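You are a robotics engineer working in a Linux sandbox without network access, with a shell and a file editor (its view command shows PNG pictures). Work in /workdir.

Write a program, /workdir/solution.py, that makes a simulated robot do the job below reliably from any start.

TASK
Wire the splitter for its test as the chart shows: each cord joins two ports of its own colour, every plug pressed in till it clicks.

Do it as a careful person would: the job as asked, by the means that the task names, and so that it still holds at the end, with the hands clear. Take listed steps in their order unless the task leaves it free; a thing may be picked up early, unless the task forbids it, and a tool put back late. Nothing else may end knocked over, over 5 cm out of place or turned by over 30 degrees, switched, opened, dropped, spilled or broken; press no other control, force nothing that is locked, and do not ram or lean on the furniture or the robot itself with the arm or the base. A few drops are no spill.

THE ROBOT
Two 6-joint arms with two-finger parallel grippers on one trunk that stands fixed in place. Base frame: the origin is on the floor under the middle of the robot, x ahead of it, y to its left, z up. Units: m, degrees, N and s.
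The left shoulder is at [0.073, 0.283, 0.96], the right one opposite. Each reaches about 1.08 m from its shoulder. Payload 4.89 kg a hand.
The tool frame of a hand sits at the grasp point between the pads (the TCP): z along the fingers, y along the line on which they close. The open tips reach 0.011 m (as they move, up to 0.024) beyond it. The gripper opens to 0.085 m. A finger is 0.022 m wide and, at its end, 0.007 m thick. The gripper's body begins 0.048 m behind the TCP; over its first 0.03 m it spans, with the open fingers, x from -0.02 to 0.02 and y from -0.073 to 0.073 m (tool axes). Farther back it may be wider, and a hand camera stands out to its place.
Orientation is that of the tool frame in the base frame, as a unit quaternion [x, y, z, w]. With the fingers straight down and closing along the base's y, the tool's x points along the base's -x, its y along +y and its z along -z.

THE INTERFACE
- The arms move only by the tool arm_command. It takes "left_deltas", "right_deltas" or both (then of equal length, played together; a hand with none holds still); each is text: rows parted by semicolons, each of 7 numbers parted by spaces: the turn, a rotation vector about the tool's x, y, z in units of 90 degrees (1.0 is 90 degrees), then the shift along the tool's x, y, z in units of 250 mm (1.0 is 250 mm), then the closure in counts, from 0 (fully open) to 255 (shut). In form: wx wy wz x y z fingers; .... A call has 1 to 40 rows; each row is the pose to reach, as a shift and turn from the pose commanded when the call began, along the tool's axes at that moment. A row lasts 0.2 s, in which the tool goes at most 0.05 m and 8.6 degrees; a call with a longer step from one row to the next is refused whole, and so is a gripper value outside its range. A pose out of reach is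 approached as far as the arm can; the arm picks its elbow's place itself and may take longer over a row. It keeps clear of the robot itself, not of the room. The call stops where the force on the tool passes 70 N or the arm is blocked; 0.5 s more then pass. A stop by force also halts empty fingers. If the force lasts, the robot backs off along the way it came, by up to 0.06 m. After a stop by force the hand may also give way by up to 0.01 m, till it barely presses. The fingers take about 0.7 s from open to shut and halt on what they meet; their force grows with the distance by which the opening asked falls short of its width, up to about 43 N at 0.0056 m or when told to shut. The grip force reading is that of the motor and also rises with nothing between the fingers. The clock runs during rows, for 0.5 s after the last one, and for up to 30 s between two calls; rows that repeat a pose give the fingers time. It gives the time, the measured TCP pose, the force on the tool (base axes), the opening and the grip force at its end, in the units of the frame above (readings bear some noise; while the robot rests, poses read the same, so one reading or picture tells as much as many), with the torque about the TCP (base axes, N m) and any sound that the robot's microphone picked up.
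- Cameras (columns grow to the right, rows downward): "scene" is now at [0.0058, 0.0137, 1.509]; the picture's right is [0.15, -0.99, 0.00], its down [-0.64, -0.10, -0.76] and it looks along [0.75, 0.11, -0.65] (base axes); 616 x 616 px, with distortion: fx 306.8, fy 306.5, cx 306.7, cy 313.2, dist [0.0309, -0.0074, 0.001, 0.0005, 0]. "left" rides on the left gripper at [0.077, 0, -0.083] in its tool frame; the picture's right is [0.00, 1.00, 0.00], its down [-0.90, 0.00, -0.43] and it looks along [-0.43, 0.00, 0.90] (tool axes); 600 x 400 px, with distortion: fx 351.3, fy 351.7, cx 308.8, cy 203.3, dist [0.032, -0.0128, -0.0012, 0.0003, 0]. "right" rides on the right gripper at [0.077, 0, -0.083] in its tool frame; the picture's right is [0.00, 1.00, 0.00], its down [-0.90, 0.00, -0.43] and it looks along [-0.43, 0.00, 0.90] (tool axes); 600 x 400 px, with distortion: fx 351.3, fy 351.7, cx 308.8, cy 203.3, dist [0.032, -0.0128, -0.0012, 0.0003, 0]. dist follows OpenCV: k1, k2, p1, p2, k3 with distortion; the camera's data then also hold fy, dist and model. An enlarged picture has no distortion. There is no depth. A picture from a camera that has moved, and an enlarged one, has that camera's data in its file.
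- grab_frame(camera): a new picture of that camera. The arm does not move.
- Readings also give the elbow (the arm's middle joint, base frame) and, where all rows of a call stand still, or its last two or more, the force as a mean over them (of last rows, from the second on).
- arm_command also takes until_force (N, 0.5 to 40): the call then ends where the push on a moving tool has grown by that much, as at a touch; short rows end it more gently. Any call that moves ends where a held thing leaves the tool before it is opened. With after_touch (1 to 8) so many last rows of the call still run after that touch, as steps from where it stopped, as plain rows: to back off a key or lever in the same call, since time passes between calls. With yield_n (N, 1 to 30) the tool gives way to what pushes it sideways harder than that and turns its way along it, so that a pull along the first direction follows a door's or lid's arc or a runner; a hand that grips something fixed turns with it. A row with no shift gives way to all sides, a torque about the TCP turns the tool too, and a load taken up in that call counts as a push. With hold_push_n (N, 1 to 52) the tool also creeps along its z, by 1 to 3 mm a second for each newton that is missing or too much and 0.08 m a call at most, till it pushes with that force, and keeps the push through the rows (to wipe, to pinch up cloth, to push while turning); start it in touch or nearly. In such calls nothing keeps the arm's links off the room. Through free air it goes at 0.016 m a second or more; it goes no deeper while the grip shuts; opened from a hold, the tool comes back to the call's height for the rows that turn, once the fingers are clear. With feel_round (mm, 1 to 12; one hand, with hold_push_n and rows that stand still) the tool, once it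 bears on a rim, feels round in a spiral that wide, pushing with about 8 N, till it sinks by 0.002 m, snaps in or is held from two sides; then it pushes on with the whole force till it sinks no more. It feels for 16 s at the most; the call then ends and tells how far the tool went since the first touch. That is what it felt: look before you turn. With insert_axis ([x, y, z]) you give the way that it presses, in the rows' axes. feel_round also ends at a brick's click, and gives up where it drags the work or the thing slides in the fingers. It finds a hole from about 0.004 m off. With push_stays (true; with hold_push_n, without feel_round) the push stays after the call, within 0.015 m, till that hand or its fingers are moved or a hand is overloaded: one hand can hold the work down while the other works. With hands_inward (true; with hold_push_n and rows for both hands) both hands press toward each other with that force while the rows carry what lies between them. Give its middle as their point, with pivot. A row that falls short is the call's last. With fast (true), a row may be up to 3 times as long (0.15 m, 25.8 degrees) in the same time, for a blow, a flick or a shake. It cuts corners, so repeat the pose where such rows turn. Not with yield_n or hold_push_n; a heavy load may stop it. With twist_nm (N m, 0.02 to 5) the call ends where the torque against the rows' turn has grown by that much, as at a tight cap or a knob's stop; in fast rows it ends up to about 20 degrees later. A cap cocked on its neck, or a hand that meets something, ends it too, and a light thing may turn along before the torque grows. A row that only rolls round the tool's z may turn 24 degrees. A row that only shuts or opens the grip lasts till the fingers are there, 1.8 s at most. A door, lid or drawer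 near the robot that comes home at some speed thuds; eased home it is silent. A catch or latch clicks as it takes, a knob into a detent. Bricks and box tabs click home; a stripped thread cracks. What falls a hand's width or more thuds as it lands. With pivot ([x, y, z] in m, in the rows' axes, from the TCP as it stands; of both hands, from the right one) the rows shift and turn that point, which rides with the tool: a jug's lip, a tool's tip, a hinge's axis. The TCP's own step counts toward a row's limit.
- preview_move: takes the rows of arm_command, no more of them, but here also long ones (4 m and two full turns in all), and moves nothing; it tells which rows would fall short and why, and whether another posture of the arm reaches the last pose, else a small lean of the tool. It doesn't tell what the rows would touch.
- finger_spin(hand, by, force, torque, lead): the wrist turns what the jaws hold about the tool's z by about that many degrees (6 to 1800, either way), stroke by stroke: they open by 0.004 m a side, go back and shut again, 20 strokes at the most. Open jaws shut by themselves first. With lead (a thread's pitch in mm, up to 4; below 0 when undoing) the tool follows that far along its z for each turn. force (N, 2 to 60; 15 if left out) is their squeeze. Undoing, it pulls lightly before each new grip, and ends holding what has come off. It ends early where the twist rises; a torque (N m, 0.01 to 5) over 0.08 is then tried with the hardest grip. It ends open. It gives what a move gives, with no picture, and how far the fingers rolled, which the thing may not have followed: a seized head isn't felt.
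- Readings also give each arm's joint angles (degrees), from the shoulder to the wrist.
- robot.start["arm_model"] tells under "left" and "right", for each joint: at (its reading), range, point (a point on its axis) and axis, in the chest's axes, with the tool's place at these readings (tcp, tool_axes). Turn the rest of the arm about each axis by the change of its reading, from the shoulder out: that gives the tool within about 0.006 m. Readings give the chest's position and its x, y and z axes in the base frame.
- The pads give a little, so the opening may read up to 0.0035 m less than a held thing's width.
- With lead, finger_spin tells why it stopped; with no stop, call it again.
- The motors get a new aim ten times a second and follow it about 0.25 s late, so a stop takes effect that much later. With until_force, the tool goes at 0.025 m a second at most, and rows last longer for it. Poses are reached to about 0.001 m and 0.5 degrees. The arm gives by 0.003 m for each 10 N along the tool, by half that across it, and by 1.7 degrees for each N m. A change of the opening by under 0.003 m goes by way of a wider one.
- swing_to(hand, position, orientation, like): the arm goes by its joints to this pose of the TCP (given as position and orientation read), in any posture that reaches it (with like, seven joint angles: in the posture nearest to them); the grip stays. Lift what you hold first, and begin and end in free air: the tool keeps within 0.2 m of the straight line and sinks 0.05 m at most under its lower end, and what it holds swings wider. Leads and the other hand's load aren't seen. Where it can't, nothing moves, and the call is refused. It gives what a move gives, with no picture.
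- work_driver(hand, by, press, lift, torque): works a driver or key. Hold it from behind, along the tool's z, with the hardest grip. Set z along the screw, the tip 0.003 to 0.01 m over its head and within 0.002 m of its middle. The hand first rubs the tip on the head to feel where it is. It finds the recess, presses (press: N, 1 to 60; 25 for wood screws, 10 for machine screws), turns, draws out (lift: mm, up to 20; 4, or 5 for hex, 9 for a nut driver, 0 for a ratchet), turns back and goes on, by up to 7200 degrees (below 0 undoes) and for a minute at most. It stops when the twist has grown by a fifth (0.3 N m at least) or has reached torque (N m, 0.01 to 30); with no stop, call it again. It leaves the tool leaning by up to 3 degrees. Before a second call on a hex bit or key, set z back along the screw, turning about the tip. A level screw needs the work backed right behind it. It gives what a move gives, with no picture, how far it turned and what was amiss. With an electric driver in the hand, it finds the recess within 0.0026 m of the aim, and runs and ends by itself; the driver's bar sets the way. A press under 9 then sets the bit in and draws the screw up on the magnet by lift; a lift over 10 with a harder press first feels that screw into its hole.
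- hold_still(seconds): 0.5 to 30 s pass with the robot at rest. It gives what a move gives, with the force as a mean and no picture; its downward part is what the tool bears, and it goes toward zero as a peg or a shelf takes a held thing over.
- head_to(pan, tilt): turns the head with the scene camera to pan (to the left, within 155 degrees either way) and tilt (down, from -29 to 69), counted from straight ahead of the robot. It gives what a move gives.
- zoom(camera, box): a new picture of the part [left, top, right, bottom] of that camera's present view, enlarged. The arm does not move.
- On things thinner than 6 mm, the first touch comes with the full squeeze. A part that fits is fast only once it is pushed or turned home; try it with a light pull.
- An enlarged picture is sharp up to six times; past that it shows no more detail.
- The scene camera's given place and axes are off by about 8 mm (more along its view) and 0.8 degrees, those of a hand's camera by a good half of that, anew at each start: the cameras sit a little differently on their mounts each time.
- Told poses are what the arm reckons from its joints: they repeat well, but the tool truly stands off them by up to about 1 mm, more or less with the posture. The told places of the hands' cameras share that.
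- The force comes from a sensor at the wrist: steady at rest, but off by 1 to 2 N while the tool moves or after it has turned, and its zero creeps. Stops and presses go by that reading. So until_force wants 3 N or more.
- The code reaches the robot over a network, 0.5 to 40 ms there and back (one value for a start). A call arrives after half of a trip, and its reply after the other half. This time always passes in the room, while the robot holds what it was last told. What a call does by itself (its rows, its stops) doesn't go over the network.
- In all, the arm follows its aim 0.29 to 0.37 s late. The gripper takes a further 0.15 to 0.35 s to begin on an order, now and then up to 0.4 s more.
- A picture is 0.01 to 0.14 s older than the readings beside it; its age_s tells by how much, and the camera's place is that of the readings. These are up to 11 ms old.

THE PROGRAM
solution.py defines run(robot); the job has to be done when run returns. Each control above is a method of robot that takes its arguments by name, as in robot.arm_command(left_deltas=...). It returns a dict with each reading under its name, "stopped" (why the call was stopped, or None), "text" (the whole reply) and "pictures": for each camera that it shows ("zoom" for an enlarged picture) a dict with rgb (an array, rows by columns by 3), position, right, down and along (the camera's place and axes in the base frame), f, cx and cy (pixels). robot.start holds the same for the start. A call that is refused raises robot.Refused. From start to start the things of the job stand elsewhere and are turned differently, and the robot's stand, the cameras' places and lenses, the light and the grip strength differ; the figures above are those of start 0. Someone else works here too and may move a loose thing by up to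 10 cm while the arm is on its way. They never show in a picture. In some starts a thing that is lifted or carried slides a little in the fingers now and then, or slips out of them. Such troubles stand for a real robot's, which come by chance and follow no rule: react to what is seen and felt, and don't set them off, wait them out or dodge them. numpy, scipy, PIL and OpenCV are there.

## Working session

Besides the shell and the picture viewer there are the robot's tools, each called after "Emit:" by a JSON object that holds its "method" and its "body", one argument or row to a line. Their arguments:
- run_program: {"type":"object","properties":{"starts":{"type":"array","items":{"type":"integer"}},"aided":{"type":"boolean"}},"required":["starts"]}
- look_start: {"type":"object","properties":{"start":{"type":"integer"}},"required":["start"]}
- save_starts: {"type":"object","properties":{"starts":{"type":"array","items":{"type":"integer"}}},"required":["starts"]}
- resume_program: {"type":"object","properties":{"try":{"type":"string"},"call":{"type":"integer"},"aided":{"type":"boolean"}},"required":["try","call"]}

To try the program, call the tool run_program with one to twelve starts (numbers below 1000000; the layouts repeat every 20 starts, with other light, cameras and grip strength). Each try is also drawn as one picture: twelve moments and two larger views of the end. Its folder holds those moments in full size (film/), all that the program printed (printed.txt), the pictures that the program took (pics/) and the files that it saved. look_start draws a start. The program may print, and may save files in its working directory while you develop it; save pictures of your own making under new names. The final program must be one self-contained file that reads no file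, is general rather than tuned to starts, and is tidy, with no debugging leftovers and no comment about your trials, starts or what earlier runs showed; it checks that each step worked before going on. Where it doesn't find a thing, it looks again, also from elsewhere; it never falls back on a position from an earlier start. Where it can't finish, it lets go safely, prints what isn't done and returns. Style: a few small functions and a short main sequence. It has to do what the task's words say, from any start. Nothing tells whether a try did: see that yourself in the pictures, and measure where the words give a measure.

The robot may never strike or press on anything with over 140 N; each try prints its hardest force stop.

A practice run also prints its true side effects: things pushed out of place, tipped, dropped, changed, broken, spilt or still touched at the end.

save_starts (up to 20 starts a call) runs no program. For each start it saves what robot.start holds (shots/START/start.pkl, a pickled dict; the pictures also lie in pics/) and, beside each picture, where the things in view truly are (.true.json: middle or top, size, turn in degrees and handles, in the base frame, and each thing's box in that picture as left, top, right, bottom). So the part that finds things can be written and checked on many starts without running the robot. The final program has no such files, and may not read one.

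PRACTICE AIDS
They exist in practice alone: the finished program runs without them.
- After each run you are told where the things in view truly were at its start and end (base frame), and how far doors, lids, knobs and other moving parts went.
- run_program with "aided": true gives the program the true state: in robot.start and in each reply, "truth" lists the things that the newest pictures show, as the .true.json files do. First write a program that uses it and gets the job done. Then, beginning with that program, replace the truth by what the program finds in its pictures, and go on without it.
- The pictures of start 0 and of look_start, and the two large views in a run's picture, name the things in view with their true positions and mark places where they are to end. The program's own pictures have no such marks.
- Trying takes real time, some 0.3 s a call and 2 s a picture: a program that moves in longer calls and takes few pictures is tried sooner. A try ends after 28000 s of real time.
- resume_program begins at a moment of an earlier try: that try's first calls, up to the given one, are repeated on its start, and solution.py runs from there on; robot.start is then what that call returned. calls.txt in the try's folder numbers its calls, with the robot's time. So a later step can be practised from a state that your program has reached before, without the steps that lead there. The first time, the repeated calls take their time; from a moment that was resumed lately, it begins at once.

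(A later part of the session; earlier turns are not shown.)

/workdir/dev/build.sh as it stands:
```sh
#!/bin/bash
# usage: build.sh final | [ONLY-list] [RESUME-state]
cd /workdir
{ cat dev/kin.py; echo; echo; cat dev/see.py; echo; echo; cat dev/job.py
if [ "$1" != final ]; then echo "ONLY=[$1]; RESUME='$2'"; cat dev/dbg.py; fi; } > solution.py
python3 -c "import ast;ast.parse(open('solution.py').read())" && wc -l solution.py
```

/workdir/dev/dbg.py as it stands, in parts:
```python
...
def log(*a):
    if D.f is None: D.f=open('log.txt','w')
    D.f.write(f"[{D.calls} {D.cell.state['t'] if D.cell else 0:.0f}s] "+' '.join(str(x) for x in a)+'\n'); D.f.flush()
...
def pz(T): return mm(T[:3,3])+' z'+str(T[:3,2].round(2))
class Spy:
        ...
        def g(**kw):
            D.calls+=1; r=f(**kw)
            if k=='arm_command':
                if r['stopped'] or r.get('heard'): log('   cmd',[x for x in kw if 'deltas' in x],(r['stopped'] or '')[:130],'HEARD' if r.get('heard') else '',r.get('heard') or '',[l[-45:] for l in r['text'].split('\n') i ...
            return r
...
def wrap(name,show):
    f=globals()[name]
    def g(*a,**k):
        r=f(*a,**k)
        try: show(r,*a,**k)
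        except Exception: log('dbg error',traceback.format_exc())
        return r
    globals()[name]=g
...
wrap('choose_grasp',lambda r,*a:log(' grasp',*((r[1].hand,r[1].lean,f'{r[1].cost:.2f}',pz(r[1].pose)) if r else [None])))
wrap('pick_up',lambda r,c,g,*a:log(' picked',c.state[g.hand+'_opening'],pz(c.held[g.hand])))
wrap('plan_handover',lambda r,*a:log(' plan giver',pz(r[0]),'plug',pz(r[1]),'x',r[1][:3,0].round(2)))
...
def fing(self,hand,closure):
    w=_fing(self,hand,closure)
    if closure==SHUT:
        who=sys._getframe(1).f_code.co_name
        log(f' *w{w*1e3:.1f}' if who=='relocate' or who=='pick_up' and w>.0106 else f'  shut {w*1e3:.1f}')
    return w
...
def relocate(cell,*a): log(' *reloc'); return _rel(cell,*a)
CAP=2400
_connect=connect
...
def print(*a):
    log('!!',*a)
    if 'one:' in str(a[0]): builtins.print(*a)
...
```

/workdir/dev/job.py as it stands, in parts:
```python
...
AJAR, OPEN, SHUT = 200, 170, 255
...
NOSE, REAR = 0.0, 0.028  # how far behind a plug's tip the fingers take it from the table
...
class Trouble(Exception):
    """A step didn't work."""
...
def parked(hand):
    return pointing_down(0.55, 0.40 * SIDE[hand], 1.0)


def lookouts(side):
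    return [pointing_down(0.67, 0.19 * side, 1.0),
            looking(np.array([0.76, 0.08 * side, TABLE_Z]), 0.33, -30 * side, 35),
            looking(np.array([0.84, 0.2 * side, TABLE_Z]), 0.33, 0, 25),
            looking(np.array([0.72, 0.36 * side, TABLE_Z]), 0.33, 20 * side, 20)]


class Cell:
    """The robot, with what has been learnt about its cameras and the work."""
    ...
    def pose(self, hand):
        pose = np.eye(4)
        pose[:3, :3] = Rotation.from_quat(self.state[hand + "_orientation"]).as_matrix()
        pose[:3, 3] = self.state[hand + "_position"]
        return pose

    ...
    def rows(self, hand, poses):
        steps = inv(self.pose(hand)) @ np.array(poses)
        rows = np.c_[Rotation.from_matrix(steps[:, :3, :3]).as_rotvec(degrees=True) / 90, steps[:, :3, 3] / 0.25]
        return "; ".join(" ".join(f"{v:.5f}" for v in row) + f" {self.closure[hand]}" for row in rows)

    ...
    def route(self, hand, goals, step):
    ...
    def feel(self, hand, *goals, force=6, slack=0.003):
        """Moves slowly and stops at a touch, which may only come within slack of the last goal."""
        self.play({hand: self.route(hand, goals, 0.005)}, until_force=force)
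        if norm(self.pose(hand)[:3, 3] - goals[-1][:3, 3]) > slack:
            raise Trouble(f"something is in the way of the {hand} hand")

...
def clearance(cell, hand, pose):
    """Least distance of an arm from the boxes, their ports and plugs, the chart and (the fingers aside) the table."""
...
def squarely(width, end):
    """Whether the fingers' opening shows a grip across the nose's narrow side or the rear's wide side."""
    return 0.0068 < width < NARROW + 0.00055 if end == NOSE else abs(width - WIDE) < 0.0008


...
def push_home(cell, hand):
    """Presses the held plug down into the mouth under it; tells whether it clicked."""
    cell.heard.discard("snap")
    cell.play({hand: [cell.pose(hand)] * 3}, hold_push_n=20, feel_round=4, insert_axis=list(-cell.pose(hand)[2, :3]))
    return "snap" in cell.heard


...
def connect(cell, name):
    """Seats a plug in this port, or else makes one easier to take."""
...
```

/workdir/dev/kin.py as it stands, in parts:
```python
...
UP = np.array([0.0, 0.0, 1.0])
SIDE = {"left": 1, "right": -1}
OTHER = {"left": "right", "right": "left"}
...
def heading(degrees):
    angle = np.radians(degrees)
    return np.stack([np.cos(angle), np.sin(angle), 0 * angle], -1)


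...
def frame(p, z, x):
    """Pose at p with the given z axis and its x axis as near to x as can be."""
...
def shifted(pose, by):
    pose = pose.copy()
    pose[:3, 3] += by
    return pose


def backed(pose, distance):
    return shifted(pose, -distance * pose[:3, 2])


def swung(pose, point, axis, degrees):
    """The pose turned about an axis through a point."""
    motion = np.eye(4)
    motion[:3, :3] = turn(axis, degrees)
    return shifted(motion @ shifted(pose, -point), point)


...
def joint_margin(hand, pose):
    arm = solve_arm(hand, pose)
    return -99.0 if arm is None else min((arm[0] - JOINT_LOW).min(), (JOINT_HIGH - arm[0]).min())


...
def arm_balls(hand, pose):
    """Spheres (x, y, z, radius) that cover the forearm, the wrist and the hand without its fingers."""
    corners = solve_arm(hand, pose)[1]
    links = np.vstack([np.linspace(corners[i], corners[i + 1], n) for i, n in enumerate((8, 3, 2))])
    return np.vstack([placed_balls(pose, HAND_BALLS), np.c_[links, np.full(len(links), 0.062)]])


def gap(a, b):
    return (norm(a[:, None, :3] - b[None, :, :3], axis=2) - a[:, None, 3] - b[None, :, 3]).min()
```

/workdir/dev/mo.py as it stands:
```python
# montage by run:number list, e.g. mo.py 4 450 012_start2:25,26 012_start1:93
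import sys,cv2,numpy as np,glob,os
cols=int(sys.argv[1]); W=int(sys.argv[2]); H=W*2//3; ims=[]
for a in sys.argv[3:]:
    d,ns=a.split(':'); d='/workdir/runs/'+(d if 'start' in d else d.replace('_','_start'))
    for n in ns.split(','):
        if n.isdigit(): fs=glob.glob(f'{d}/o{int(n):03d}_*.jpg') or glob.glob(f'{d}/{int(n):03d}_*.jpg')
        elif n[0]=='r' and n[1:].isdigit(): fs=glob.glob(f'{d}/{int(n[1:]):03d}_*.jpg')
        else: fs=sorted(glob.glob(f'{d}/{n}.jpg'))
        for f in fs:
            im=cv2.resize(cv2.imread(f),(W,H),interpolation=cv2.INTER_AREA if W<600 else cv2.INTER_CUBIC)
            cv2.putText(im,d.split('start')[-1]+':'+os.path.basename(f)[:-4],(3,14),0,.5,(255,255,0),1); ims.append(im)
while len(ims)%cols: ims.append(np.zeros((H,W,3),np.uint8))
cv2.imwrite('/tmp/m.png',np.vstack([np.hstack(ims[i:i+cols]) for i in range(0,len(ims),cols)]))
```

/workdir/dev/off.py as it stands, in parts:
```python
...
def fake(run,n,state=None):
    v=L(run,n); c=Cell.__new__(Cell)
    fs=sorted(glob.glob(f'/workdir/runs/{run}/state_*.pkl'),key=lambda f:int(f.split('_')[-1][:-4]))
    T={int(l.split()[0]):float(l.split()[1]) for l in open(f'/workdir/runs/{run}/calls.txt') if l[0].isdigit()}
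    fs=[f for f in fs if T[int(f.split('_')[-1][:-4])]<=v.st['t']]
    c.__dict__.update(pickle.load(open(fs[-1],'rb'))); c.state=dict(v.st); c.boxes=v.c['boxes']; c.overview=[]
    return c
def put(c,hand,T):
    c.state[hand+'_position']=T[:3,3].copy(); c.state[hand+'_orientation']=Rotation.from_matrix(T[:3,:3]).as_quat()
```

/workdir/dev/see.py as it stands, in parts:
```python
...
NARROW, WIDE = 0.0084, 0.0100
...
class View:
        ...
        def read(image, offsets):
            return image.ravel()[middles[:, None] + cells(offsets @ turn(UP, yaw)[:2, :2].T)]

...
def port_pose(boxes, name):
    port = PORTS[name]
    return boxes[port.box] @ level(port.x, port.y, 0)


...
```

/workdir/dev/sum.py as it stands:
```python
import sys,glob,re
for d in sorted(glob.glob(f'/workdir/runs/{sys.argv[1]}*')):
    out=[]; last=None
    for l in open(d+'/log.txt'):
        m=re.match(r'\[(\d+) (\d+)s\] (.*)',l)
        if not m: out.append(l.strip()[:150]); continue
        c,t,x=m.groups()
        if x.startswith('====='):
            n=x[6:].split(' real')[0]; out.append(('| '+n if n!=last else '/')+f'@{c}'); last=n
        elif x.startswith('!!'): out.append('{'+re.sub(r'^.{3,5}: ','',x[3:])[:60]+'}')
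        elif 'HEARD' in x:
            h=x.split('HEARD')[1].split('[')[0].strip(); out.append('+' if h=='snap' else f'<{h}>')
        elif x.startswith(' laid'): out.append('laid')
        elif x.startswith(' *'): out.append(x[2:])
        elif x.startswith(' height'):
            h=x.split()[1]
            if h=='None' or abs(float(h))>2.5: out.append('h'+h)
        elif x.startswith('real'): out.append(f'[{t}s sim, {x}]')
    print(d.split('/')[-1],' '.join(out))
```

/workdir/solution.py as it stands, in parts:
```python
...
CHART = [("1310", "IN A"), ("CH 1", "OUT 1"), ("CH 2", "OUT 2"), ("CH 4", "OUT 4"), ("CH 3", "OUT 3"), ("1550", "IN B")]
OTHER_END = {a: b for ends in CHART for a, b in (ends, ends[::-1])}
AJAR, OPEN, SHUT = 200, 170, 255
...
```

```bash
cd /workdir; cat > dev/dry.py <<'E'
exec(open('/workdir/dev/off.py').read())
import collections
rng=np.random.default_rng(int(sys.argv[1])); N=int(sys.argv[2])
ROWS=[0]; LOW=[1]
def play(self,routes,**o):
    for h,r in routes.items():
        if 'until_force' not in o and 'feel_round' not in o:
            cl=min(clearance(self,h,p) for p in r)
            if cl<0.001 and cl<clearance(self,h,self.pose(h))-0.002: BAD.append(f'clear {cl*1e3:.0f} in '+sys._getframe(2).f_code.co_name)
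        if min(joint_margin(h,p) for p in r)<-1: BAD.append('joint in '+sys._getframe(2).f_code.co_name)
        put(self,h,r[-1])
    ROWS[0]+=max(map(len,routes.values()))+2.5; self.heard.add('snap')
Cell.play=play
def fingers(self,hand,closure):
    self.closure[hand]=closure
    if closure!=SHUT: self.held.pop(hand,None); return .018
    P=self.plug(OTHER[hand]) if OTHER[hand] in self.held else TRUE[0]
    return NARROW if abs(self.pose(hand)[:3,1]@P[:3,0])>.64 else WIDE
Cell.fingers=fingers
Cell.view=lambda *a:None
study_plug=lambda c,h,col,p,v:TRUE[0]
clutter=lambda *a:0
measure_hold=lambda c,h,col:c.plug(h)
aim=lambda *a:True
track_box=lambda *a:True
check_seat=lambda *a:None
def relocate(*a): raise Trouble('reloc')
_ph=plan_handover
def plan_handover(c,g,hold,end,name):
    r=_ph(c,g,hold,end,name); P=r[1]; INFO.append(f'{"N" if end==NOSE else "R"} z{P[2,3]:.2f} rise{np.degrees(np.arcsin(P[2,2])):.0f} down{-P[2,0]:.2f}'); return r
res=collections.Counter()
for k in range(N):
    c=fake(f'015_start{rng.integers(4)}',16); BAD=[]; INFO=[]; ROWS[0]=0
    dy=rng.uniform(-.05,.05); c.boxes={b:shifted(T,[0,dy,0]) for b,T in c.boxes.items()}
    order=list(itertools.chain(*CHART)); i=rng.integers(12); name=order[i]; c.seated=set(order[:i])
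    c.places={n:port_pose(c.boxes,n)[:3,3] for n in c.seated}
    while True:
        m=np.array([rng.uniform(.63,.81),rng.uniform(-.17,.17),.745])
        if i%2==0 or norm(m-c.places[OTHER_END[name]])<.33: break
    yaw=rng.uniform(-180,180) if i%2 else rng.choice([-90,90])+rng.uniform(-30,30)
    plug=frame(m-.018*heading(yaw),heading(yaw),np.cross(UP,heading(yaw))); roll=rng.uniform(0,180) if i%2 else 0
    TRUE=[swung(plug,plug[:3,3],plug[:3,2],roll)]; c.places[name]=m; c.awkward=[]; c.held={}
    plugs_for=lambda c,n:{n:plug}
    for h in SIDE: put(c,h,lookouts(SIDE[h])[0])
    t=time.time()
    try: connect(c,name); out='ok'
    except Trouble as e: out=str(e)
    res[out]+=1
    if out!='ok' or BAD or len(sys.argv)>3: print(name,m[:2].round(2),f'yaw{yaw:.0f} roll{roll:.0f}',out,set(BAD) or '',INFO,f'{ROWS[0]*.2:.0f}s cpu{time.time()-t:.1f}')
print(res)
E
(python3 dev/dry.py 1 24 v > /tmp/a.txt 2>&1 &  python3 dev/dry.py 2 24 > /tmp/b.txt 2>&1; wait); cat /tmp/a.txt /tmp/b.txt
```

```text
CH 4 [0.66 0.15] yaw-95 roll0 ok  ['R z0.90 rise15 down0.84'] 42s cpu2.3
OUT 1 [ 0.73 -0.16] yaw91 roll97 ok  ['N z0.90 rise-15 down-0.68', 'R z0.90 rise15 down0.68'] 53s cpu2.1
OUT 2 [ 0.68 -0.02] yaw-132 roll73 ok  ['N z0.90 rise0 down0.71', 'R z0.90 rise30 down0.61'] 56s cpu3.6
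CH 4 [ 0.77 -0.07] yaw-91 roll0 ok  ['R z0.90 rise15 down0.68'] 41s cpu2.4
IN B [0.77 0.04] yaw150 roll7 ok  ['R z0.90 rise30 down0.61'] 42s cpu2.5
CH 4 [0.64 0.05] yaw96 roll0 ok  ['R z0.90 rise15 down0.84'] 42s cpu2.6
CH 2 [0.72 0.  ] yaw105 roll0 ok  ['R z0.90 rise15 down0.68'] 44s cpu1.9
IN A [0.75 0.1 ] yaw-111 roll144 ok  ['R z0.90 rise15 down0.68'] 45s cpu1.2
CH 1 [0.78 0.12] yaw88 roll0 ok  ['R z0.90 rise0 down0.71'] 48s cpu1.2
IN B [0.75 0.07] yaw121 roll51 ok  ['N z0.90 rise0 down-0.71', 'R z0.90 rise30 down0.61'] 55s cpu2.8
CH 3 [0.77 0.16] yaw69 roll0 ok  ['R z0.90 rise15 down0.84'] 41s cpu1.5
OUT 2 [0.71 0.03] yaw-171 roll121 ok  ['N z0.90 rise-15 down0.84', 'R z0.90 rise15 down0.93'] 58s cpu2.4
IN B [0.79 0.05] yaw-92 roll138 ok  ['R z0.90 rise15 down0.84'] 42s cpu3.3
CH 1 [0.64 0.11] yaw-97 roll0 ok  ['R z0.90 rise15 down0.84'] 43s cpu1.4
1310 [ 0.66 -0.04] yaw60 roll0 ok  ['R z0.90 rise0 down0.87'] 45s cpu1.0
OUT 1 [0.65 0.05] yaw-43 roll131 ok  ['R z0.90 rise15 down0.68'] 40s cpu1.3
OUT 4 [0.79 0.04] yaw112 roll62 ok  ['N z0.90 rise-15 down-0.68', 'R z0.90 rise15 down0.68'] 55s cpu2.6
CH 4 [ 0.81 -0.09] yaw-116 roll0 ok  ['R z0.90 rise0 down0.87'] 46s cpu1.8
IN B [ 0.76 -0.13] yaw-45 roll76 ok  ['N z0.90 rise-15 down0.68', 'R z0.90 rise15 down0.68'] 52s cpu4.1
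CH 4 [0.74 0.12] yaw-76 roll0 ok  ['R z0.90 rise15 down0.84'] 42s cpu2.3
CH 2 [ 0.7  -0.13] yaw-103 roll0 ok  ['R z0.90 rise15 down0.68'] 42s cpu1.3
CH 3 [0.73 0.16] yaw-74 roll0 ok  ['R z0.90 rise15 down0.84'] 42s cpu1.5
OUT 3 [0.74 0.14] yaw68 roll90 ok  ['N z0.90 rise-15 down-0.68', 'R z0.90 rise30 down0.61'] 51s cpu2.2
1310 [ 0.67 -0.12] yaw107 roll0 ok  ['R z0.90 rise15 down0.68'] 42s cpu0.8
Counter({'ok': 24})
Counter({'ok': 24})
```

```bash
cd /workdir; python3 - <<'E'
s=open('dev/dbg.py').read()
def sub(a,b):
    global s
    assert s.count(a)==1,a; s=s.replace(a,b)
sub("wrap('pick_up',lambda r,c,g,*a:log(' picked',c.state[g.hand+'_opening'],pz(c.held[g.hand])))","wrap('pick_up',lambda r,c,*a:log(' *rear' if r.end else ' picked',r.hand[0],*([] if r.end else [r.lean,c.state[r.hand+'_opening'],pz(c.held[r.hand])])))")
sub("if who=='relocate' or who=='pick_up' and w>.0106 else","if who=='relocate' or who=='grip' and not squarely(w,sys._getframe(1).f_locals['grasp'].end) else")
sub("CAP=2400","CAP=2600")
open('dev/dbg.py','w').write(s)
E
dev/build.sh
```

```text
1459 solution.py
```

Emit:
{"method": "run_program", "body": {
  "starts": [2,3]
}}

```text
start 2: the program ran to its end; ended at 1945 s after 1201 calls; force stops 0; side effects: none; picture: runs/017_start2/film.png
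truly, at the start (base frame, m): yellow test cord middle [0.597, 0.269, 0.739]; yellow test plug middle [0.648, 0.152, 0.745], turned -141.0 degrees; yellow test plug middle [0.678, 0.171, 0.745], turned -169.0 degrees; yellow test cord middle [0.709, 0.147, 0.742]; yellow test plug middle [0.661, 0.028, 0.745], turned 75.0 degrees; yellow test plug middle [0.696, 0.019, 0.745], turned 77.0 degrees; blue test cord middle [0.773, -0.248, 0.743]; blue test plug middle [0.775, -0.12, 0.745], turned -101.0 degrees; blue test plug middle [0.811, -0.125, 0.745], turned -101.0 degrees; orange test cord middle [0.777, -0.122, 0.742]; orange test plug middle [0.744, 0.002, 0.745], turned 94.0 degrees; orange test plug middle [0.779, 0.006, 0.745], turned 92.0 degrees; green test cord middle [0.709, -0.251, 0.742]; green test plug middle [0.706, -0.112, 0.745], turned 94.0 degrees; green test plug middle [0.739, -0.139, 0.745], turned -82.0 degrees; brown test cord middle [0.769, 0.24, 0.742]
truly, at the end (base frame, m): yellow test cord middle [0.933, 0.113, 0.813]; yellow test plug middle [0.928, 0.186, 0.813], turned 98.0 degrees; yellow test plug middle [0.917, 0.099, 0.813], turned 90.0 degrees; yellow test cord middle [0.843, 0.147, 0.796]; yellow test plug middle [0.869, 0.099, 0.813], turned 90.0 degrees; yellow test plug middle [0.881, 0.179, 0.813], turned 99.0 degrees; blue test cord middle [0.902, -0.051, 0.816]; blue test plug middle [0.929, -0.1, 0.813], turned -85.0 degrees; blue test plug middle [0.917, 0.021, 0.813], turned -90.0 degrees; orange test cord middle [0.913, -0.132, 0.818]; orange test plug middle [0.838, -0.129, 0.766], turned 82.0 degrees; orange test plug middle [0.933, -0.146, 0.813], turned 95.0 degrees; green test cord middle [0.863, -0.089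, 0.812]; green test plug middle [0.869, 0.021, 0.813], turned 90.0 degrees; green test plug middle [0.881, -0.104, 0.813], turned -85.0 degrees; brown test cord middle [0.883, -0.035, 0.813]
Not done: no plug is seated in OUT 2.

start 3: the program ran to its end; ended at 962 s after 563 calls; force stops 0; side effects: none; picture: runs/017_start3/film.png
truly, at the start (base frame, m): yellow test cord middle [0.73, 0.124, 0.742]; yellow test plug middle [0.739, 0.007, 0.745], turned 71.0 degrees; yellow test plug middle [0.774, 0.002, 0.745], turned 90.0 degrees; yellow test cord middle [0.617, 0.145, 0.742]; yellow test plug middle [0.662, 0.025, 0.745], turned 174.0 degrees; yellow test plug middle [0.693, 0.042, 0.745], turned -170.0 degrees; blue test cord middle [0.801, -0.22, 0.742]; blue test plug middle [0.766, -0.096, 0.745], turned 98.0 degrees; blue test plug middle [0.802, -0.091, 0.745], turned 91.0 degrees; orange test cord middle [0.659, -0.182, 0.742]; orange test plug middle [0.636, -0.056, 0.745], turned 93.0 degrees; orange test plug middle [0.672, -0.055, 0.745], turned 85.0 degrees; green test cord middle [0.712, -0.236, 0.742]; green test plug middle [0.702, -0.109, 0.745], turned 87.0 degrees; green test plug middle [0.738, -0.111, 0.745], turned 80.0 degrees; brown test cord middle [0.777, 0.259, 0.742]
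truly, at the end (base frame, m): yellow test cord middle [0.865, 0.176, 0.804]; yellow test plug middle [0.917, 0.099, 0.813], turned -90.0 degrees; yellow test plug middle [0.917, 0.179, 0.813], turned -102.0 degrees; yellow test cord middle [0.835, 0.14, 0.804]; yellow test plug middle [0.87, 0.189, 0.813], turned 78.0 degrees; yellow test plug middle [0.869, 0.099, 0.813], turned -90.0 degrees; blue test cord middle [0.901, -0.077, 0.807]; blue test plug middle [0.917, 0.021, 0.813], turned 90.0 degrees; blue test plug middle [0.937, -0.114, 0.813], turned 78.0 degrees; orange test cord middle [0.884, -0.115, 0.806]; orange test plug middle [0.927, -0.159, 0.813], turned 78.0 degrees; orange test plug middle [0.917, -0.025, 0.813], turned -90.0 degrees; green test cord middle [0.863, -0.094, 0.822]; green test plug middle [0.869, 0.021, 0.813], turned -90.0 degrees; green test plug middle [0.89, -0.104, 0.813], turned 78.0 degrees; brown test cord middle [0.883, -0.035, 0.816]
Done: all twelve plugs are seated.
```

```bash
cd /workdir; python3 dev/sum.py 017
```

```text
017_start2 | 1310@26 {the right hand fell short of its goal} {the right hand fell short of its goal} {no way to lay the plug down} {no way to lay the plug down} {the left hand fell short of its goal} {the right hand fell short of its goal} /@58 {the yellow plug can't be grasped where it lies} /@70 {the yellow plug can't be grasped where it lies} /@82 reloc w2.3 laid /@102 + | IN A@141 {the yellow plug can't be grasped where it lies} /@153 reloc w9.9 laid /@173 w10.3 {the yellow plug can't be grasped where it lies} /@187 reloc w12.9 laid /@204 w12.4 w12.9 w12.4 w12.9 {the fingers didn't shut squarely on the yellow plug} /@236 reloc w12.9 laid /@256 + h-2.6 | CH 1@295 {the blue plug can't be grasped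 where it lies} /@303 {the blue plug can't be grasped where it lies} /@312 reloc w2.3 laid /@329 {the blue plug can't be grasped where it lies} /@337 + | OUT 1@373 {the blue plug can't be grasped where it lies} /@381 reloc w6.0 laid /@398 rear l + | CH 2@443 w12.9 nomouth + | OUT 2@493 reloc {neither hand can get at the orange plug or its cord} /@511 {the orange plug isn't where it was seen} /@521 reloc {neither hand can get at the orange plug or its cord} /@539 {no loose orange plug was found} /@553 reloc {neither hand can get at the orange plug or its cord} /@571 reloc {neither hand can get at the orange plug or its cord} /@589 {the orange plug isn't where it was seen} | CH 4@605 {the brown plug can't be grasped where it lies} /@613 + | OUT 4@649 {something is in the way of the left hand} /@660 reloc w9.9 laid /@677 rear l + | CH 3@722 nomouth + | OUT 3@770 + | 1550@806 + | IN B@842 w9.9 rear r + h-2.9 | OUT 2@925 {the orange plug isn't where it was seen} /@935 reloc {something is in the way of the right hand} /@950 {the orange plug isn't where it was seen} /@960 reloc {something is in the way of the right hand} /@975 {the orange plug isn't where it was seen} /@988 reloc {something is in the way of the right hand} /@1009 {the orange plug isn't where it was seen} /@1055 reloc {something is in the way of the right hand} /@1073 {the orange plug isn't where it was seen} /@1086 reloc {something is in the way of the right hand} /@1101 {the orange plug isn't where it was seen} /@1114 reloc {something is in the way of the right hand} /@1132 {the orange plug isn't where it was seen} /@1148 reloc {neither hand can get at the orange plug or its cord} {Not done: no plug is seated in OUT 2.} [1945s sim, real 2407]
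017_start3 | 1310@28 + | IN A@64 + | CH 1@100 + | OUT 1@136 w10.0 rear l + | CH 2@186 + | OUT 2@222 w10.0 rear l + | CH 4@272 {the brown plug can't be grasped where it lies} /@280 + | OUT 4@319 rear l + | CH 3@364 + | OUT 3@400 + | 1550@436 + | IN B@472 w10.0 rear r + {all twelve plugs are seated.} [962s sim, real 1253]
```

```bash
cd /workdir; awk -F'[][ ]' '($2<=256)' runs/017_start2/log.txt | grep -v 'fit .*height_in_port\|kin \|plugs ' | cut -c1-190
```

```text
[26 32s]  adjust 90 {'splitter': '(895.5,35.0,802.6)-0.1', 'meter': '(912.3,-157.9,802.6)5.3', 'source': '(904.0,206.7,802.6)8.1'}
[26 32s]  adjust 95 {'splitter': '(895.6,35.0,802.6)-0.1', 'meter': '(912.0,-157.6,802.6)5.3', 'source': '(904.0,206.9,802.6)8.2'}
[26 32s]  adjust 93 {'splitter': '(895.5,35.0,802.6)-0.1', 'meter': '(912.1,-157.7,802.6)5.3', 'source': '(903.8,206.9,802.6)8.3'}
[26 32s] ===== 1310 real 49
[32 46s]  ours {'IN A': '(651.0,149.0,745.0)', '1310': '(683.6,168.2,745.0)'}
[32 46s]  grasp right 0 3.60 (660.0,133.4,766.5) z[ 0.  0. -1.]
[35 53s]   fit 017_1310_study_plug_r 0.95 (0.0,0.1,-0.0) [0. 0. 1.] (659.1,132.5,745.6) z[-0.53  0.85 -0.  ] roll2
[37 55s]   fit 018_1310_study_plug_r 0.89 (-0.0,-0.2,0.0) [-0.  0.  1.] (659.2,132.9,745.0) z[-0.53  0.85  0.02] roll5
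[37 55s]   clutter 0.000
[37 55s]   clutter 0.000
[40 60s]   shut 8.5
[41 62s]  picked r 0 0.0085 (-0.6,0.0,21.6) z[-1.    0.   -0.03]
[41 62s]  plan giver (691.9,144.8,910.8) z[ 0.83 -0.25 -0.5 ] plug (710.0,140.0,900.0) z[0.26 0.97 0.  ] x [-0.48  0.13 -0.87]
[45 71s]   fit 020_1310_measure_hold_r 0.69 (0.3,-1.0,2.2) [ 1. -1. -1.] (710.9,141.6,899.4) z[0.28 0.96 0.  ] 
[45 71s]  hold right 0.0085 tool in plug (-0.7,22.5,-2.5) z[ 0.01 -1.   -0.01] (-13.8,8.2)
[48 75s]   shut 9.9
[50 78s] !! 1310: the right hand fell short of its goal
[51 78s] !! 1310: the right hand fell short of its goal
[52 79s]   shut 9.9
[53 80s] !! 1310: no way to lay the plug down
[54 82s]   shut 9.9
[55 82s] !! 1310: no way to lay the plug down
[57 85s] !! 1310: the left hand fell short of its goal
[58 86s] !! 1310: the right hand fell short of its goal
[58 86s] ===== 1310 real 144
[64 94s]  ours {'IN A': '(683.9,160.7,745.0)', '1310': '(724.9,225.8,745.0)'}
[64 94s]  grasp right 0 3.60 (673.3,146.2,766.5) z[ 0.  0. -1.]
[67 101s]   fit 025_1310_study_plug_r 0.83 (0.0,0.2,-0.0) [ 0. -0.  2.] (673.2,145.8,746.4) z[ 0.57  0.82 -0.02] roll5
[69 102s]   fit 026_1310_study_plug_r 0.80 (-0.1,-0.2,0.1) [0. 0. 0.] (674.3,145.7,745.0) z[ 0.55  0.83 -0.02] roll5
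[69 102s]   clutter 0.320
[69 102s]   clutter 0.450
[69 102s] !! 1310: the yellow plug can't be grasped where it lies
[70 109s] ===== 1310 real 172
[76 115s]  ours {'1310': '(683.9,160.7,745.0)', 'IN A': '(724.9,222.8,745.0)'}
[76 115s]  grasp left 0 3.60 (720.8,213.7,766.5) z[ 0.  0. -1.]
[79 122s]   fit 031_1310_study_plug_l 0.53 (0.7,-0.5,-0.1) [-4. -2. 59.] (733.8,239.5,743.9) z[-0.51 -0.86  0.06] roll59
[81 124s]   fit 032_1310_study_plug_l 0.45 (-0.4,0.0,-0.0) [-0.  1.  0.] (733.4,240.1,743.2) z[-0.47 -0.87  0.11] roll59
[81 124s]   clutter 0.433
[81 124s]   clutter 0.219
[81 124s] !! 1310: the yellow plug can't be grasped where it lies
[82 129s] ===== 1310 real 195
[88 135s]  ours {'IN A': '(683.9,160.7,745.0)', '1310': '(724.9,225.8,745.0)'}
[88 135s]  grasp None
[88 135s]  *reloc
[96 151s]    cmd ['left_deltas'] stopped in row 14 (left hand): the force on the tool changed by as much as was asked; the commanded pose now lies on the row's lin   
[97 156s]  *w2.3
[102 165s]  laid (650.0,222.0,743.0)
[102 165s] ===== 1310 real 238
[108 173s]  ours {'1310': '(670.7,152.3,745.0)', 'IN A': '(700.7,174.8,745.0)'}
[108 173s]  grasp right 0 3.60 (665.2,135.2,766.5) z[ 0.  0. -1.]
[111 179s]   fit 043_1310_study_plug_r 0.87 (0.2,0.2,-0.0) [ 0. -0.  1.] (663.4,137.7,745.5) z[ 0.31  0.95 -0.01] roll2
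[113 181s]   fit 044_1310_study_plug_r 0.83 (-0.1,-0.3,0.1) [-1.  0.  2.] (663.9,138.3,744.6) z[0.31 0.95 0.03] roll7
[113 181s]   clutter 0.000
[113 181s]   clutter 0.313
[116 187s]   shut 8.5
[117 189s]  picked r 0 0.0085 (-0.4,0.0,21.6) z[-1.    0.   -0.03]
[117 189s]  plan giver (718.2,126.6,914.8) z[-0.39  0.61 -0.69] plug (710.0,140.0,900.0) z[0.68 0.68 0.26] x [ 0.63 -0.37 -0.68]
[121 194s]   fit 046_1310_measure_hold_r 0.75 (0.2,0.0,1.8) [-1.  0. -1.] (712.3,141.6,900.1) z[0.68 0.69 0.24] 
[121 194s]  hold right 0.0085 tool in plug (0.1,-21.6,-1.9) z[-0.01  1.   -0.01] (-13.2,8.8)
[124 199s]   shut 9.9
[130 210s]   fit 048_1310_measure_hold_r 0.67 (-0.7,-0.2,-0.2) [0. 1. 0.] (793.0,185.8,900.4) z[0.01 0.   1.  ] 
[130 210s]  hold left 0.0099 tool in plug (-7.5,0.7,40.8) z[ 0.5   0.   -0.86] (14.5,25.6)
[132 214s]   box source 0.92 (0.0,0.0) -0.3
[135 218s]   mouth 050_1310_aim_l (0.1,-0.0,0.0)
[137 220s]    cmd ['left_deltas'] stopped in row 3 (left hand): it sank and bears again, or is held from two sides; the commanded pose is now the measured one HEARD snap [' the first touch: 
[141 229s]  height -1.6 1310
[141 229s] ===== IN A real 328
[147 234s]  ours {'IN A': '(731.8,169.8,745.0)'}
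[147 234s]  grasp left 0 3.60 (714.7,175.3,766.5) z[ 0.  0. -1.]
[150 240s]   fit 056_INA_study_plug_l 0.81 (-0.2,0.6,-0.1) [0. 1. 9.] (712.8,174.4,747.3) z[ 0.97 -0.25  0.  ] roll9
[152 243s]   fit 057_INA_study_plug_l 0.78 (0.5,0.3,-0.1) [-0. -1. 66.] (712.8,175.7,748.8) z[ 0.96 -0.29 -0.02] roll78
[152 243s]   clutter 0.125
[152 243s]   clutter 0.388
[152 243s] !! IN A: the yellow plug can't be grasped where it lies
[153 247s] ===== IN A real 346
[159 253s]  ours {'IN A': '(733.3,169.8,745.0)'}
[159 253s]  grasp None
[159 253s]  *reloc
[168 276s]  *w9.9
[173 285s]  laid (660.0,208.0,743.0)
[173 285s] ===== IN A real 379
[176 288s]  ours {'IN A': '(676.2,208.4,745.0)'}
[176 288s]  grasp left 0 3.60 (659.7,215.7,766.5) z[ 0.  0. -1.]
[179 294s]   fit 066_INA_study_plug_l 0.84 (-0.0,0.3,0.3) [ 0.  0. 71.] (660.2,212.8,746.5) z[ 0.94 -0.34 -0.03] roll69
[181 296s]   fit 067_INA_study_plug_l 0.78 (-0.4,0.1,-0.3) [ 1.  2. 50.] (659.6,214.1,747.8) z[ 0.93 -0.36 -0.02] roll62
[181 296s]   clutter 0.000
[181 296s]   clutter 0.090
[184 302s]  *w10.3
[186 305s] !! IN A: the yellow plug can't be grasped where it lies
[187 308s] ===== IN A real 397
[190 310s]  ours {'IN A': '(676.2,209.9,745.0)'}
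[190 310s]  grasp None
[190 310s]  *reloc
[199 334s]  *w12.9
[204 343s]  laid (662.0,152.0,743.0)
[204 343s] ===== IN A real 425
[210 348s]  ours {'IN A': '(683.8,148.8,745.0)'}
[210 348s]  grasp left 0 3.60 (666.7,154.3,766.5) z[ 0.  0. -1.]
[213 355s]   fit 076_INA_study_plug_l 0.81 (-0.5,0.3,-0.3) [ 1.  1. 65.] (665.2,152.9,745.9) z[ 0.97 -0.26 -0.03] roll65
[215 357s]   fit 077_INA_study_plug_l 0.65 (0.3,-0.0,-0.0) [-0. -1. -0.] (664.8,153.7,746.9) z[ 0.96 -0.28 -0.06] roll64
[215 357s]   clutter 0.000
[215 357s]   clutter 0.527
[218 363s]  *w12.4
[223 371s]  *w12.9
[228 379s]  *w12.4
[233 386s]  *w12.9
[235 389s] !! IN A: the fingers didn't shut squarely on the yellow plug
[236 392s] ===== IN A real 462
[242 398s]  ours {'IN A': '(680.8,150.3,745.0)'}
[242 398s]  grasp None
[242 398s]  *reloc
[251 422s]  *w12.9
[256 430s]  laid (660.0,208.0,743.0)
[256 430s] ===== IN A real 492
```

```bash
cd /workdir; cat dev/kin.py dev/see.py dev/job.py > solution.py; cat >> solution.py <<'E'

def run(robot):
    np.set_printoptions(precision=3,suppress=True,linewidth=200)
    c=Cell.__new__(Cell); c.robot=robot; c.state=robot.start; c.closure={'right':OPEN,'left':SHUT}; c.heard=set(); c.held={}
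    g='right'
    r=c.route(g,(backed(c.pose(g), 0.03), backed(c.pose(g), 0.09), parked(g)),.04)
    print([round(gap(arm_balls(g,p),arm_balls('left',c.pose('left'))),3) for p in r].__str__().replace('np.float64',''))
    print(robot.preview_move(right_deltas=c.rows(g,r))['text'][:900])
    c.play({g:r}); print(c.state['text'][:1100])
    cv2.imwrite('a.jpg',robot.grab_frame(camera='scene')['pictures']['scene']['rgb'][...,::-1])
E
```

```text
(no output)
```

Emit:
{"method": "resume_program", "body": {
  "try": "017_start2",
  "call": 49
}}

```text
start 2: the program ran to its end; ended at 78 s after 3 calls; force stops 0; side effects: rig cord a is still touched; picture: runs/018_start2/film.png
truly, at the start (base frame, m): yellow test cord middle [0.597, 0.269, 0.739]; yellow test plug middle [0.648, 0.152, 0.745], turned -141.0 degrees; yellow test plug middle [0.678, 0.171, 0.745], turned -169.0 degrees; yellow test cord middle [0.709, 0.147, 0.742]; yellow test plug middle [0.661, 0.028, 0.745], turned 75.0 degrees; yellow test plug middle [0.696, 0.019, 0.745], turned 77.0 degrees; blue test cord middle [0.773, -0.248, 0.743]; blue test plug middle [0.775, -0.12, 0.745], turned -101.0 degrees; blue test plug middle [0.811, -0.125, 0.745], turned -101.0 degrees; orange test cord middle [0.777, -0.122, 0.742]; orange test plug middle [0.744, 0.002, 0.745], turned 94.0 degrees; orange test plug middle [0.779, 0.006, 0.745], turned 92.0 degrees; green test cord middle [0.709, -0.251, 0.742]; green test plug middle [0.706, -0.112, 0.745], turned 94.0 degrees; green test plug middle [0.739, -0.139, 0.745], turned -82.0 degrees; brown test cord middle [0.769, 0.24, 0.742]
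truly, at the end (base frame, m): yellow test cord middle [0.747, 0.265, 0.805]; yellow test plug middle [0.716, 0.161, 0.9], turned 163.0 degrees; yellow test plug middle [0.686, 0.164, 0.745], turned -83.0 degrees; yellow test cord middle [0.709, 0.147, 0.742]; yellow test plug middle [0.661, 0.028, 0.745], turned 83.0 degrees; yellow test plug middle [0.696, 0.019, 0.745], turned 77.0 degrees; blue test plug middle [0.775, -0.12, 0.745], turned -101.0 degrees; blue test plug middle [0.811, -0.125, 0.745], turned -101.0 degrees; orange test cord middle [0.777, -0.122, 0.742]; orange test plug middle [0.744, 0.002, 0.745], turned 94.0 degrees; orange test plug middle [0.779, 0.006, 0.745], turned 92.0 degrees; brown test cord middle [0.769, 0.24, 0.742]; brown test plug middle [0.768, 0.112, 0.745], turned 98.0 degrees; brown test plug middle [0.804, 0.117, 0.745], turned 91.0 degrees; laser source middle [0.903, 0.206, 0.764], turned -82.0 degrees; splitter cassette middle [0.895, 0.035, 0.764], turned -90.0 degrees
[(0.061), (0.083), (0.106), (0.124), (0.146), (0.172), (0.195), (0.217), (0.241), (0.268), (0.297), (0.327), (0.359), (0.392), (0.422), (0.45), (0.479), (0.508), (0.539), (0.57)]
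right hand would fall short: row 3 (row 3: the arm would meet the other arm; short by 0.005 m and 0.0 degrees; another posture of the arm reaches the last pose)
t: 77.7
left_position: [0.7261, 0.1787, 0.9068]
left_orientation: [0.604, -0.597, 0.112, 0.515]
left_force: [-0.4, 0.4, -0.5]
left_torque: [-0.07, 0.02, 0.06]
left_opening: 0.0099
left_grasp_force: 29.8
left_joint angles: [-5.6, 52.8, 0.0, 55.8, 57.5, 45.0, 62.7]
left_elbow: [0.398, 0.4459, 1.2171]
right_position: [0.6215, 0.1659, 0.9526]
right_orientation: [-0.52, 0.692, -0.405, 0.295]
right_force: [1.7, -0.9, -1.2]
right_torque: [-0.08, 0.03, -0.1]
right_opening: 0.0283
right_grasp_force: 0.1
right_joint angles: [50.4, 49.1, 0.0, 75.1, 158.1, 143.2, -40.7]
right_elbow: [0.259, -0.1679, 1.2379]
right hand out of reach, approached as far as the arm can: row 3 (row 3: the arm would meet the other arm; short by 0.005 m and 0.0 degrees)
right joints allow a turn about the tool's z of: [210.0, -130.0]
chest position: [-0.0, 0.0, 0.9601]
chest axes: [[1.0, 0.0, 0.0], [0.0, 1.0, 0.0], [0.0, 0.0, 1.0]]
head pan, tilt: [4.3, 45.3]
```

```bash
cd /workdir; python3 dev/mo.py 3 600 018_2:a 017_2:57,67,77,r68,r78
```

```text
(no output)
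```

View /tmp/m.png

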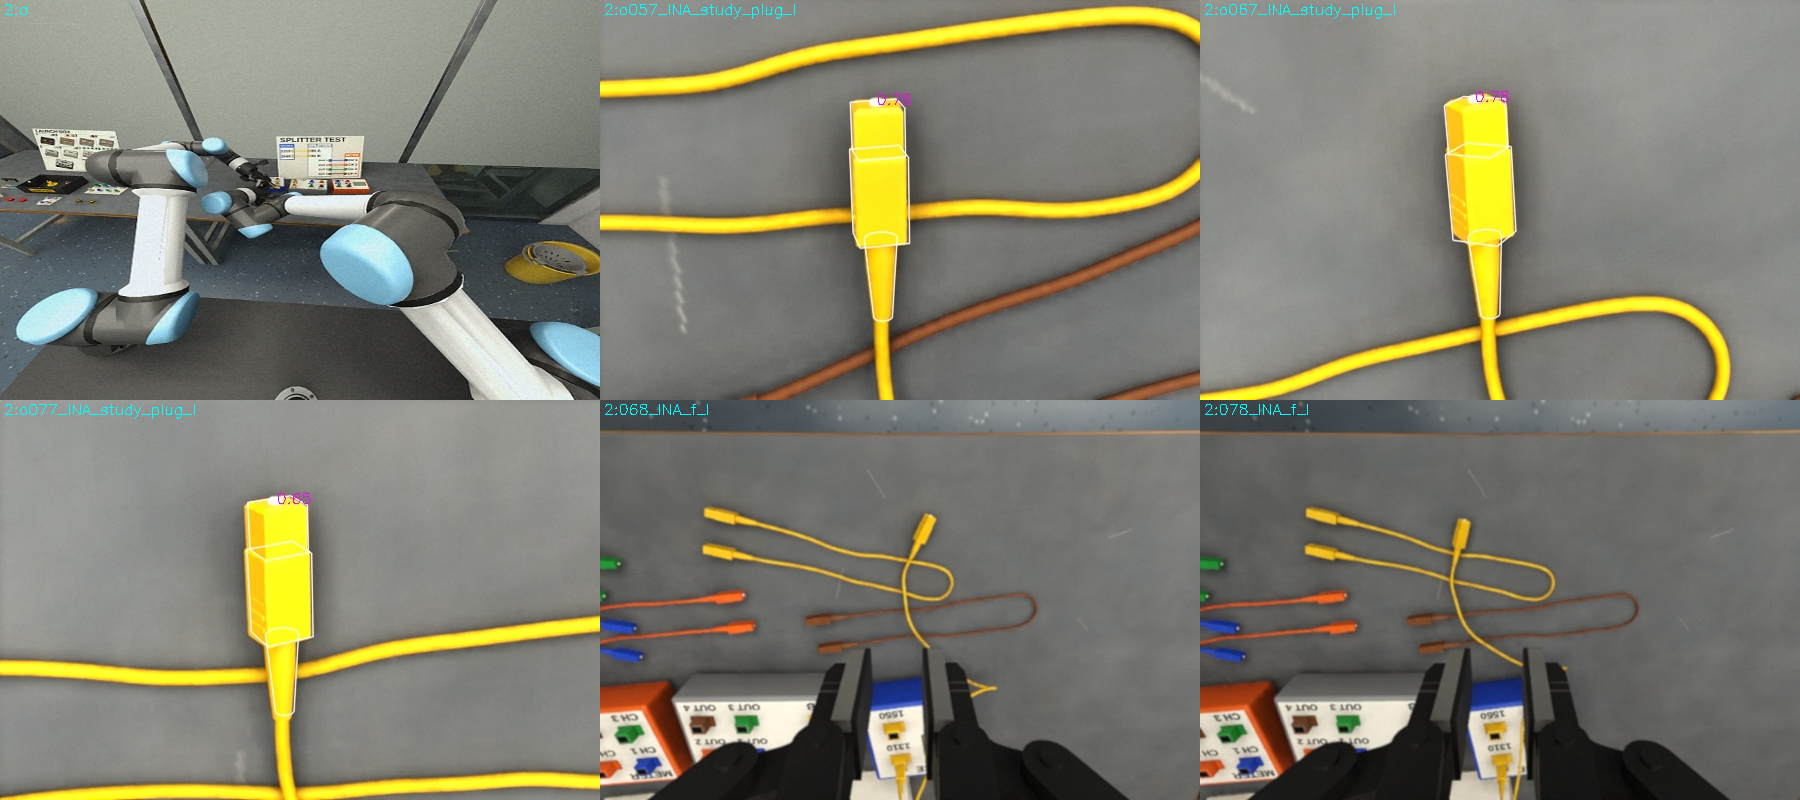

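```bash
cd /workdir; awk -F'[][ ]' '($2>=295 && $2<=553)' runs/017_start2/log.txt | grep -v 'fit .*height_in_port\|kin \|ours \|hold\|cmd\|height\| box\|mouth' | cut -c1-150
```

```text
[295 494s] ===== CH 1 real 562
[298 496s]  plugs 2 ['(812.7,-120.9,745.0)-102', '(778.2,-116.4,745.0)-102']
[298 496s]  grasp left 8 4.13 (813.1,-102.6,766.4) z[ 0.14 -0.03 -0.99]
[301 503s]   fit 099_CH1_study_plug_l 0.96 (-0.1,0.1,-0.0) [-0. -0.  0.] (815.9,-103.2,746.0) z[-0.24 -0.97  0.01] roll0
[302 503s]   fit 100_CH1_study_plug_l 0.96 (-0.1,0.2,-0.1) [0. 0. 0.] (815.3,-102.7,746.7) z[-0.23 -0.97  0.01] roll1
[302 503s]   clutter 0.374
[302 503s]   clutter 0.573
[302 503s] !! CH 1: the blue plug can't be grasped where it lies
[303 510s] ===== CH 1 real 573
[306 512s]  plugs 2 ['(812.7,-120.9,745.0)-102', '(778.2,-114.9,745.0)-102']
[306 512s]  grasp left 0 3.63 (781.9,-97.3,766.5) z[ 0.  0. -1.]
[309 518s]   fit 103_CH1_study_plug_l 0.96 (-0.1,0.1,-0.0) [-0. -0. -0.] (780.0,-98.0,745.7) z[-0.2  -0.98  0.04] roll-1
[311 521s]   fit 104_CH1_study_plug_l 0.93 (-0.1,-0.1,0.1) [0. 1. 3.] (779.9,-98.1,745.3) z[-0.19 -0.98  0.05] roll3
[311 521s]   clutter 0.208
[311 521s]   clutter 0.085
[311 521s] !! CH 1: the blue plug can't be grasped where it lies
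[312 526s] ===== CH 1 real 584
[315 528s]  plugs 2 ['(778.2,-114.9,745.0)-102', '(812.7,-120.9,745.0)-102']
[315 528s]  grasp None
[315 528s]  *reloc
[324 547s]  *w2.3
[329 558s]  laid (656.0,-114.0,743.0)
[329 558s] ===== CH 1 real 619
[332 560s]  plugs 2 ['(812.7,-120.9,745.0)-102', '(657.5,-97.2,745.0)-42']
[332 560s]  grasp left 8 4.13 (813.1,-102.6,766.4) z[ 0.14 -0.03 -0.99]
[335 566s]   fit 111_CH1_study_plug_l 0.96 (-0.1,0.1,-0.0) [-0.  0. -0.] (815.2,-102.9,745.5) z[-0.18 -0.98  0.02] roll-1
[336 566s]   fit 112_CH1_study_plug_l 0.96 (-0.1,0.2,-0.0) [0. 0. 0.] (814.6,-102.4,746.4) z[-0.17 -0.98  0.01] roll-0
[336 566s]   clutter 0.384
[336 566s]   clutter 0.527
[336 566s] !! CH 1: the blue plug can't be grasped where it lies
[337 573s] ===== CH 1 real 629
[340 575s]  plugs 2 ['(814.2,-119.4,745.0)-102', '(657.5,-97.2,745.0)-42']
[340 575s]  grasp left 0 3.60 (644.1,-85.1,766.5) z[ 0.  0. -1.]
[343 580s]   fit 115_CH1_study_plug_l 0.92 (-0.1,-0.2,0.0) [-1.  1. 85.] (647.8,-86.5,746.5) z[ 0.61 -0.77  0.16] roll81
[345 583s]   fit 116_CH1_study_plug_l 0.89 (-0.2,-0.8,0.0) [-2.  1.  1.] (646.7,-87.4,744.4) z[ 0.66 -0.69  0.29] roll5
[345 583s]   clutter 0.000
[345 583s]   clutter 0.097
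[348 588s]   shut 8.5
[349 590s]  picked l 0 0.0085 (0.2,0.0,21.8) z[-0.96  0.   -0.29]
[349 590s]  plan giver (719.5,-98.1,915.9) z[-0.43 -0.53 -0.73] plug (710.0,-109.6,900.0) z[ 0.84 -0.48  0.26] x [ 0.51  0.52 -0.68]
[356 600s]   shut 9.9
[373 631s] ===== OUT 1 real 723
[376 634s]  plugs 2 ['(825.9,-122.5,745.0)-84']
[376 634s]  grasp left 15 4.60 (817.9,-105.2,767.6) z[ 0.26  0.03 -0.97]
[379 640s]   fit 126_OUT1_study_plug_l 0.96 (-0.1,0.2,-0.1) [-0. -0. -7.] (821.6,-102.2,745.1) z[ 0.12 -0.99  0.05] roll-10
[380 640s]   fit 127_OUT1_study_plug_l 0.96 (-0.0,0.0,-0.1) [-1. -1.  1.] (821.2,-101.7,745.6) z[ 0.09 -0.99  0.09] roll-8
[380 640s]   clutter 0.624
[380 640s]   clutter 0.840
[380 640s] !! OUT 1: the blue plug can't be grasped where it lies
[381 647s] ===== OUT 1 real 735
[384 649s]  plugs 2 ['(824.4,-121.0,745.0)-84']
[384 649s]  grasp None
[384 649s]  *reloc
[393 668s]  *w6.0
[398 678s]  laid (764.0,-66.0,743.0)
[398 678s] ===== OUT 1 real 767
[401 680s]  plugs 2 ['(774.5,-76.2,745.0)-42']
[401 680s]  grasp left 0 3.60 (761.1,-64.1,766.5) z[ 0.  0. -1.]
[404 685s]   fit 134_OUT1_study_plug_l 1.00 (-0.1,0.2,0.1) [-1.  0. 91.] (760.1,-66.9,745.8) z[ 0.74 -0.67  0.04] roll87
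[406 687s]   fit 135_OUT1_study_plug_l 0.88 (-0.4,-0.2,0.0) [-0.  0. -2.] (762.3,-65.6,742.6) z[ 0.7  -0.7   0.12] roll80
[406 687s]   clutter 0.000
[406 687s]   clutter 0.000
[409 694s]   shut 9.9
[410 695s]  *rear l
[410 695s]  plan giver (743.4,-25.1,905.8) z[-0.3  -0.7  -0.65] plug (710.0,-39.3,900.0) z[ 0.97  0.   -0.26] x [-0.18 -0.71 -0.68]
[417 707s]   shut 8.7
[419 712s]  plan giver (714.9,-52.6,913.4) z[-0.2   0.7  -0.68] plug (710.0,-39.3,900.0) z[0.84 0.48 0.26] x [ 0.51 -0.52 -0.68]
[426 724s]   shut 9.9
[443 754s] ===== CH 2 real 862
[455 767s]  plugs 8 ['(813.7,-8.4,745.0)-36', '(844.5,-118.9,745.0)-6']
[455 767s]  grasp left 0 3.60 (799.2,2.2,766.5) z[ 0.  0. -1.]
[458 772s]   fit 153_CH2_study_plug_l 0.75 (-0.1,-0.1,-0.0) [-0.  0. 10.] (799.6,2.7,744.5) z[ 0.78 -0.62 -0.03] roll12
[460 774s]   fit 154_CH2_study_plug_l 0.50 (-0.3,0.9,-0.1) [0. 0. 1.] (798.1,0.5,748.0) z[ 0.78 -0.62 -0.03] roll14
[460 774s]   clutter 0.000
[460 774s]   clutter 0.125
[463 780s]  *w12.9
[468 788s]   shut 8.5
[469 790s]  picked l 15 0.0085 (0.1,0.0,20.2) z[-1.    0.    0.03]
[469 790s]  plan giver (717.2,-119.2,913.7) z[-0.35 -0.65 -0.68] plug (710.0,-132.2,900.0) z[ 0.68 -0.68  0.26] x [ 0.63  0.37 -0.68]
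[476 802s]   shut 9.9
[493 834s] ===== OUT 2 real 989
[505 846s]  plugs 8 ['(883.1,-245.2,745.0)168']
[505 846s]  grasp None
[505 846s]  *reloc
[510 856s] !! OUT 2: neither hand can get at the orange plug or its cord
[511 861s] ===== OUT 2 real 1016
[517 865s]  plugs 4 ['(845.0,-164.7,745.0)-42']
[517 865s]  grasp right 8 4.37 (829.4,-155.1,766.4) z[ 0.09  0.1  -0.99]
[520 872s]   fit 176_OUT2_study_plug_r 0.01 (0.0,0.0,-0.0) [-0.  0. -0.] (831.6,-152.5,745.1) z[ 0.75 -0.67  0.  ] roll-0
[520 872s] !! OUT 2: the orange plug isn't where it was seen
[521 876s] ===== OUT 2 real 1032
[533 887s]  plugs 8 ['(884.6,-245.2,745.0)168']
[533 887s]  grasp None
[533 887s]  *reloc
[538 897s] !! OUT 2: neither hand can get at the orange plug or its cord
[539 901s] ===== OUT 2 real 1057
[551 911s]  plugs 8 []
[551 911s] !! OUT 2: no loose orange plug was found
[553 916s] ===== OUT 2 real 1074
```

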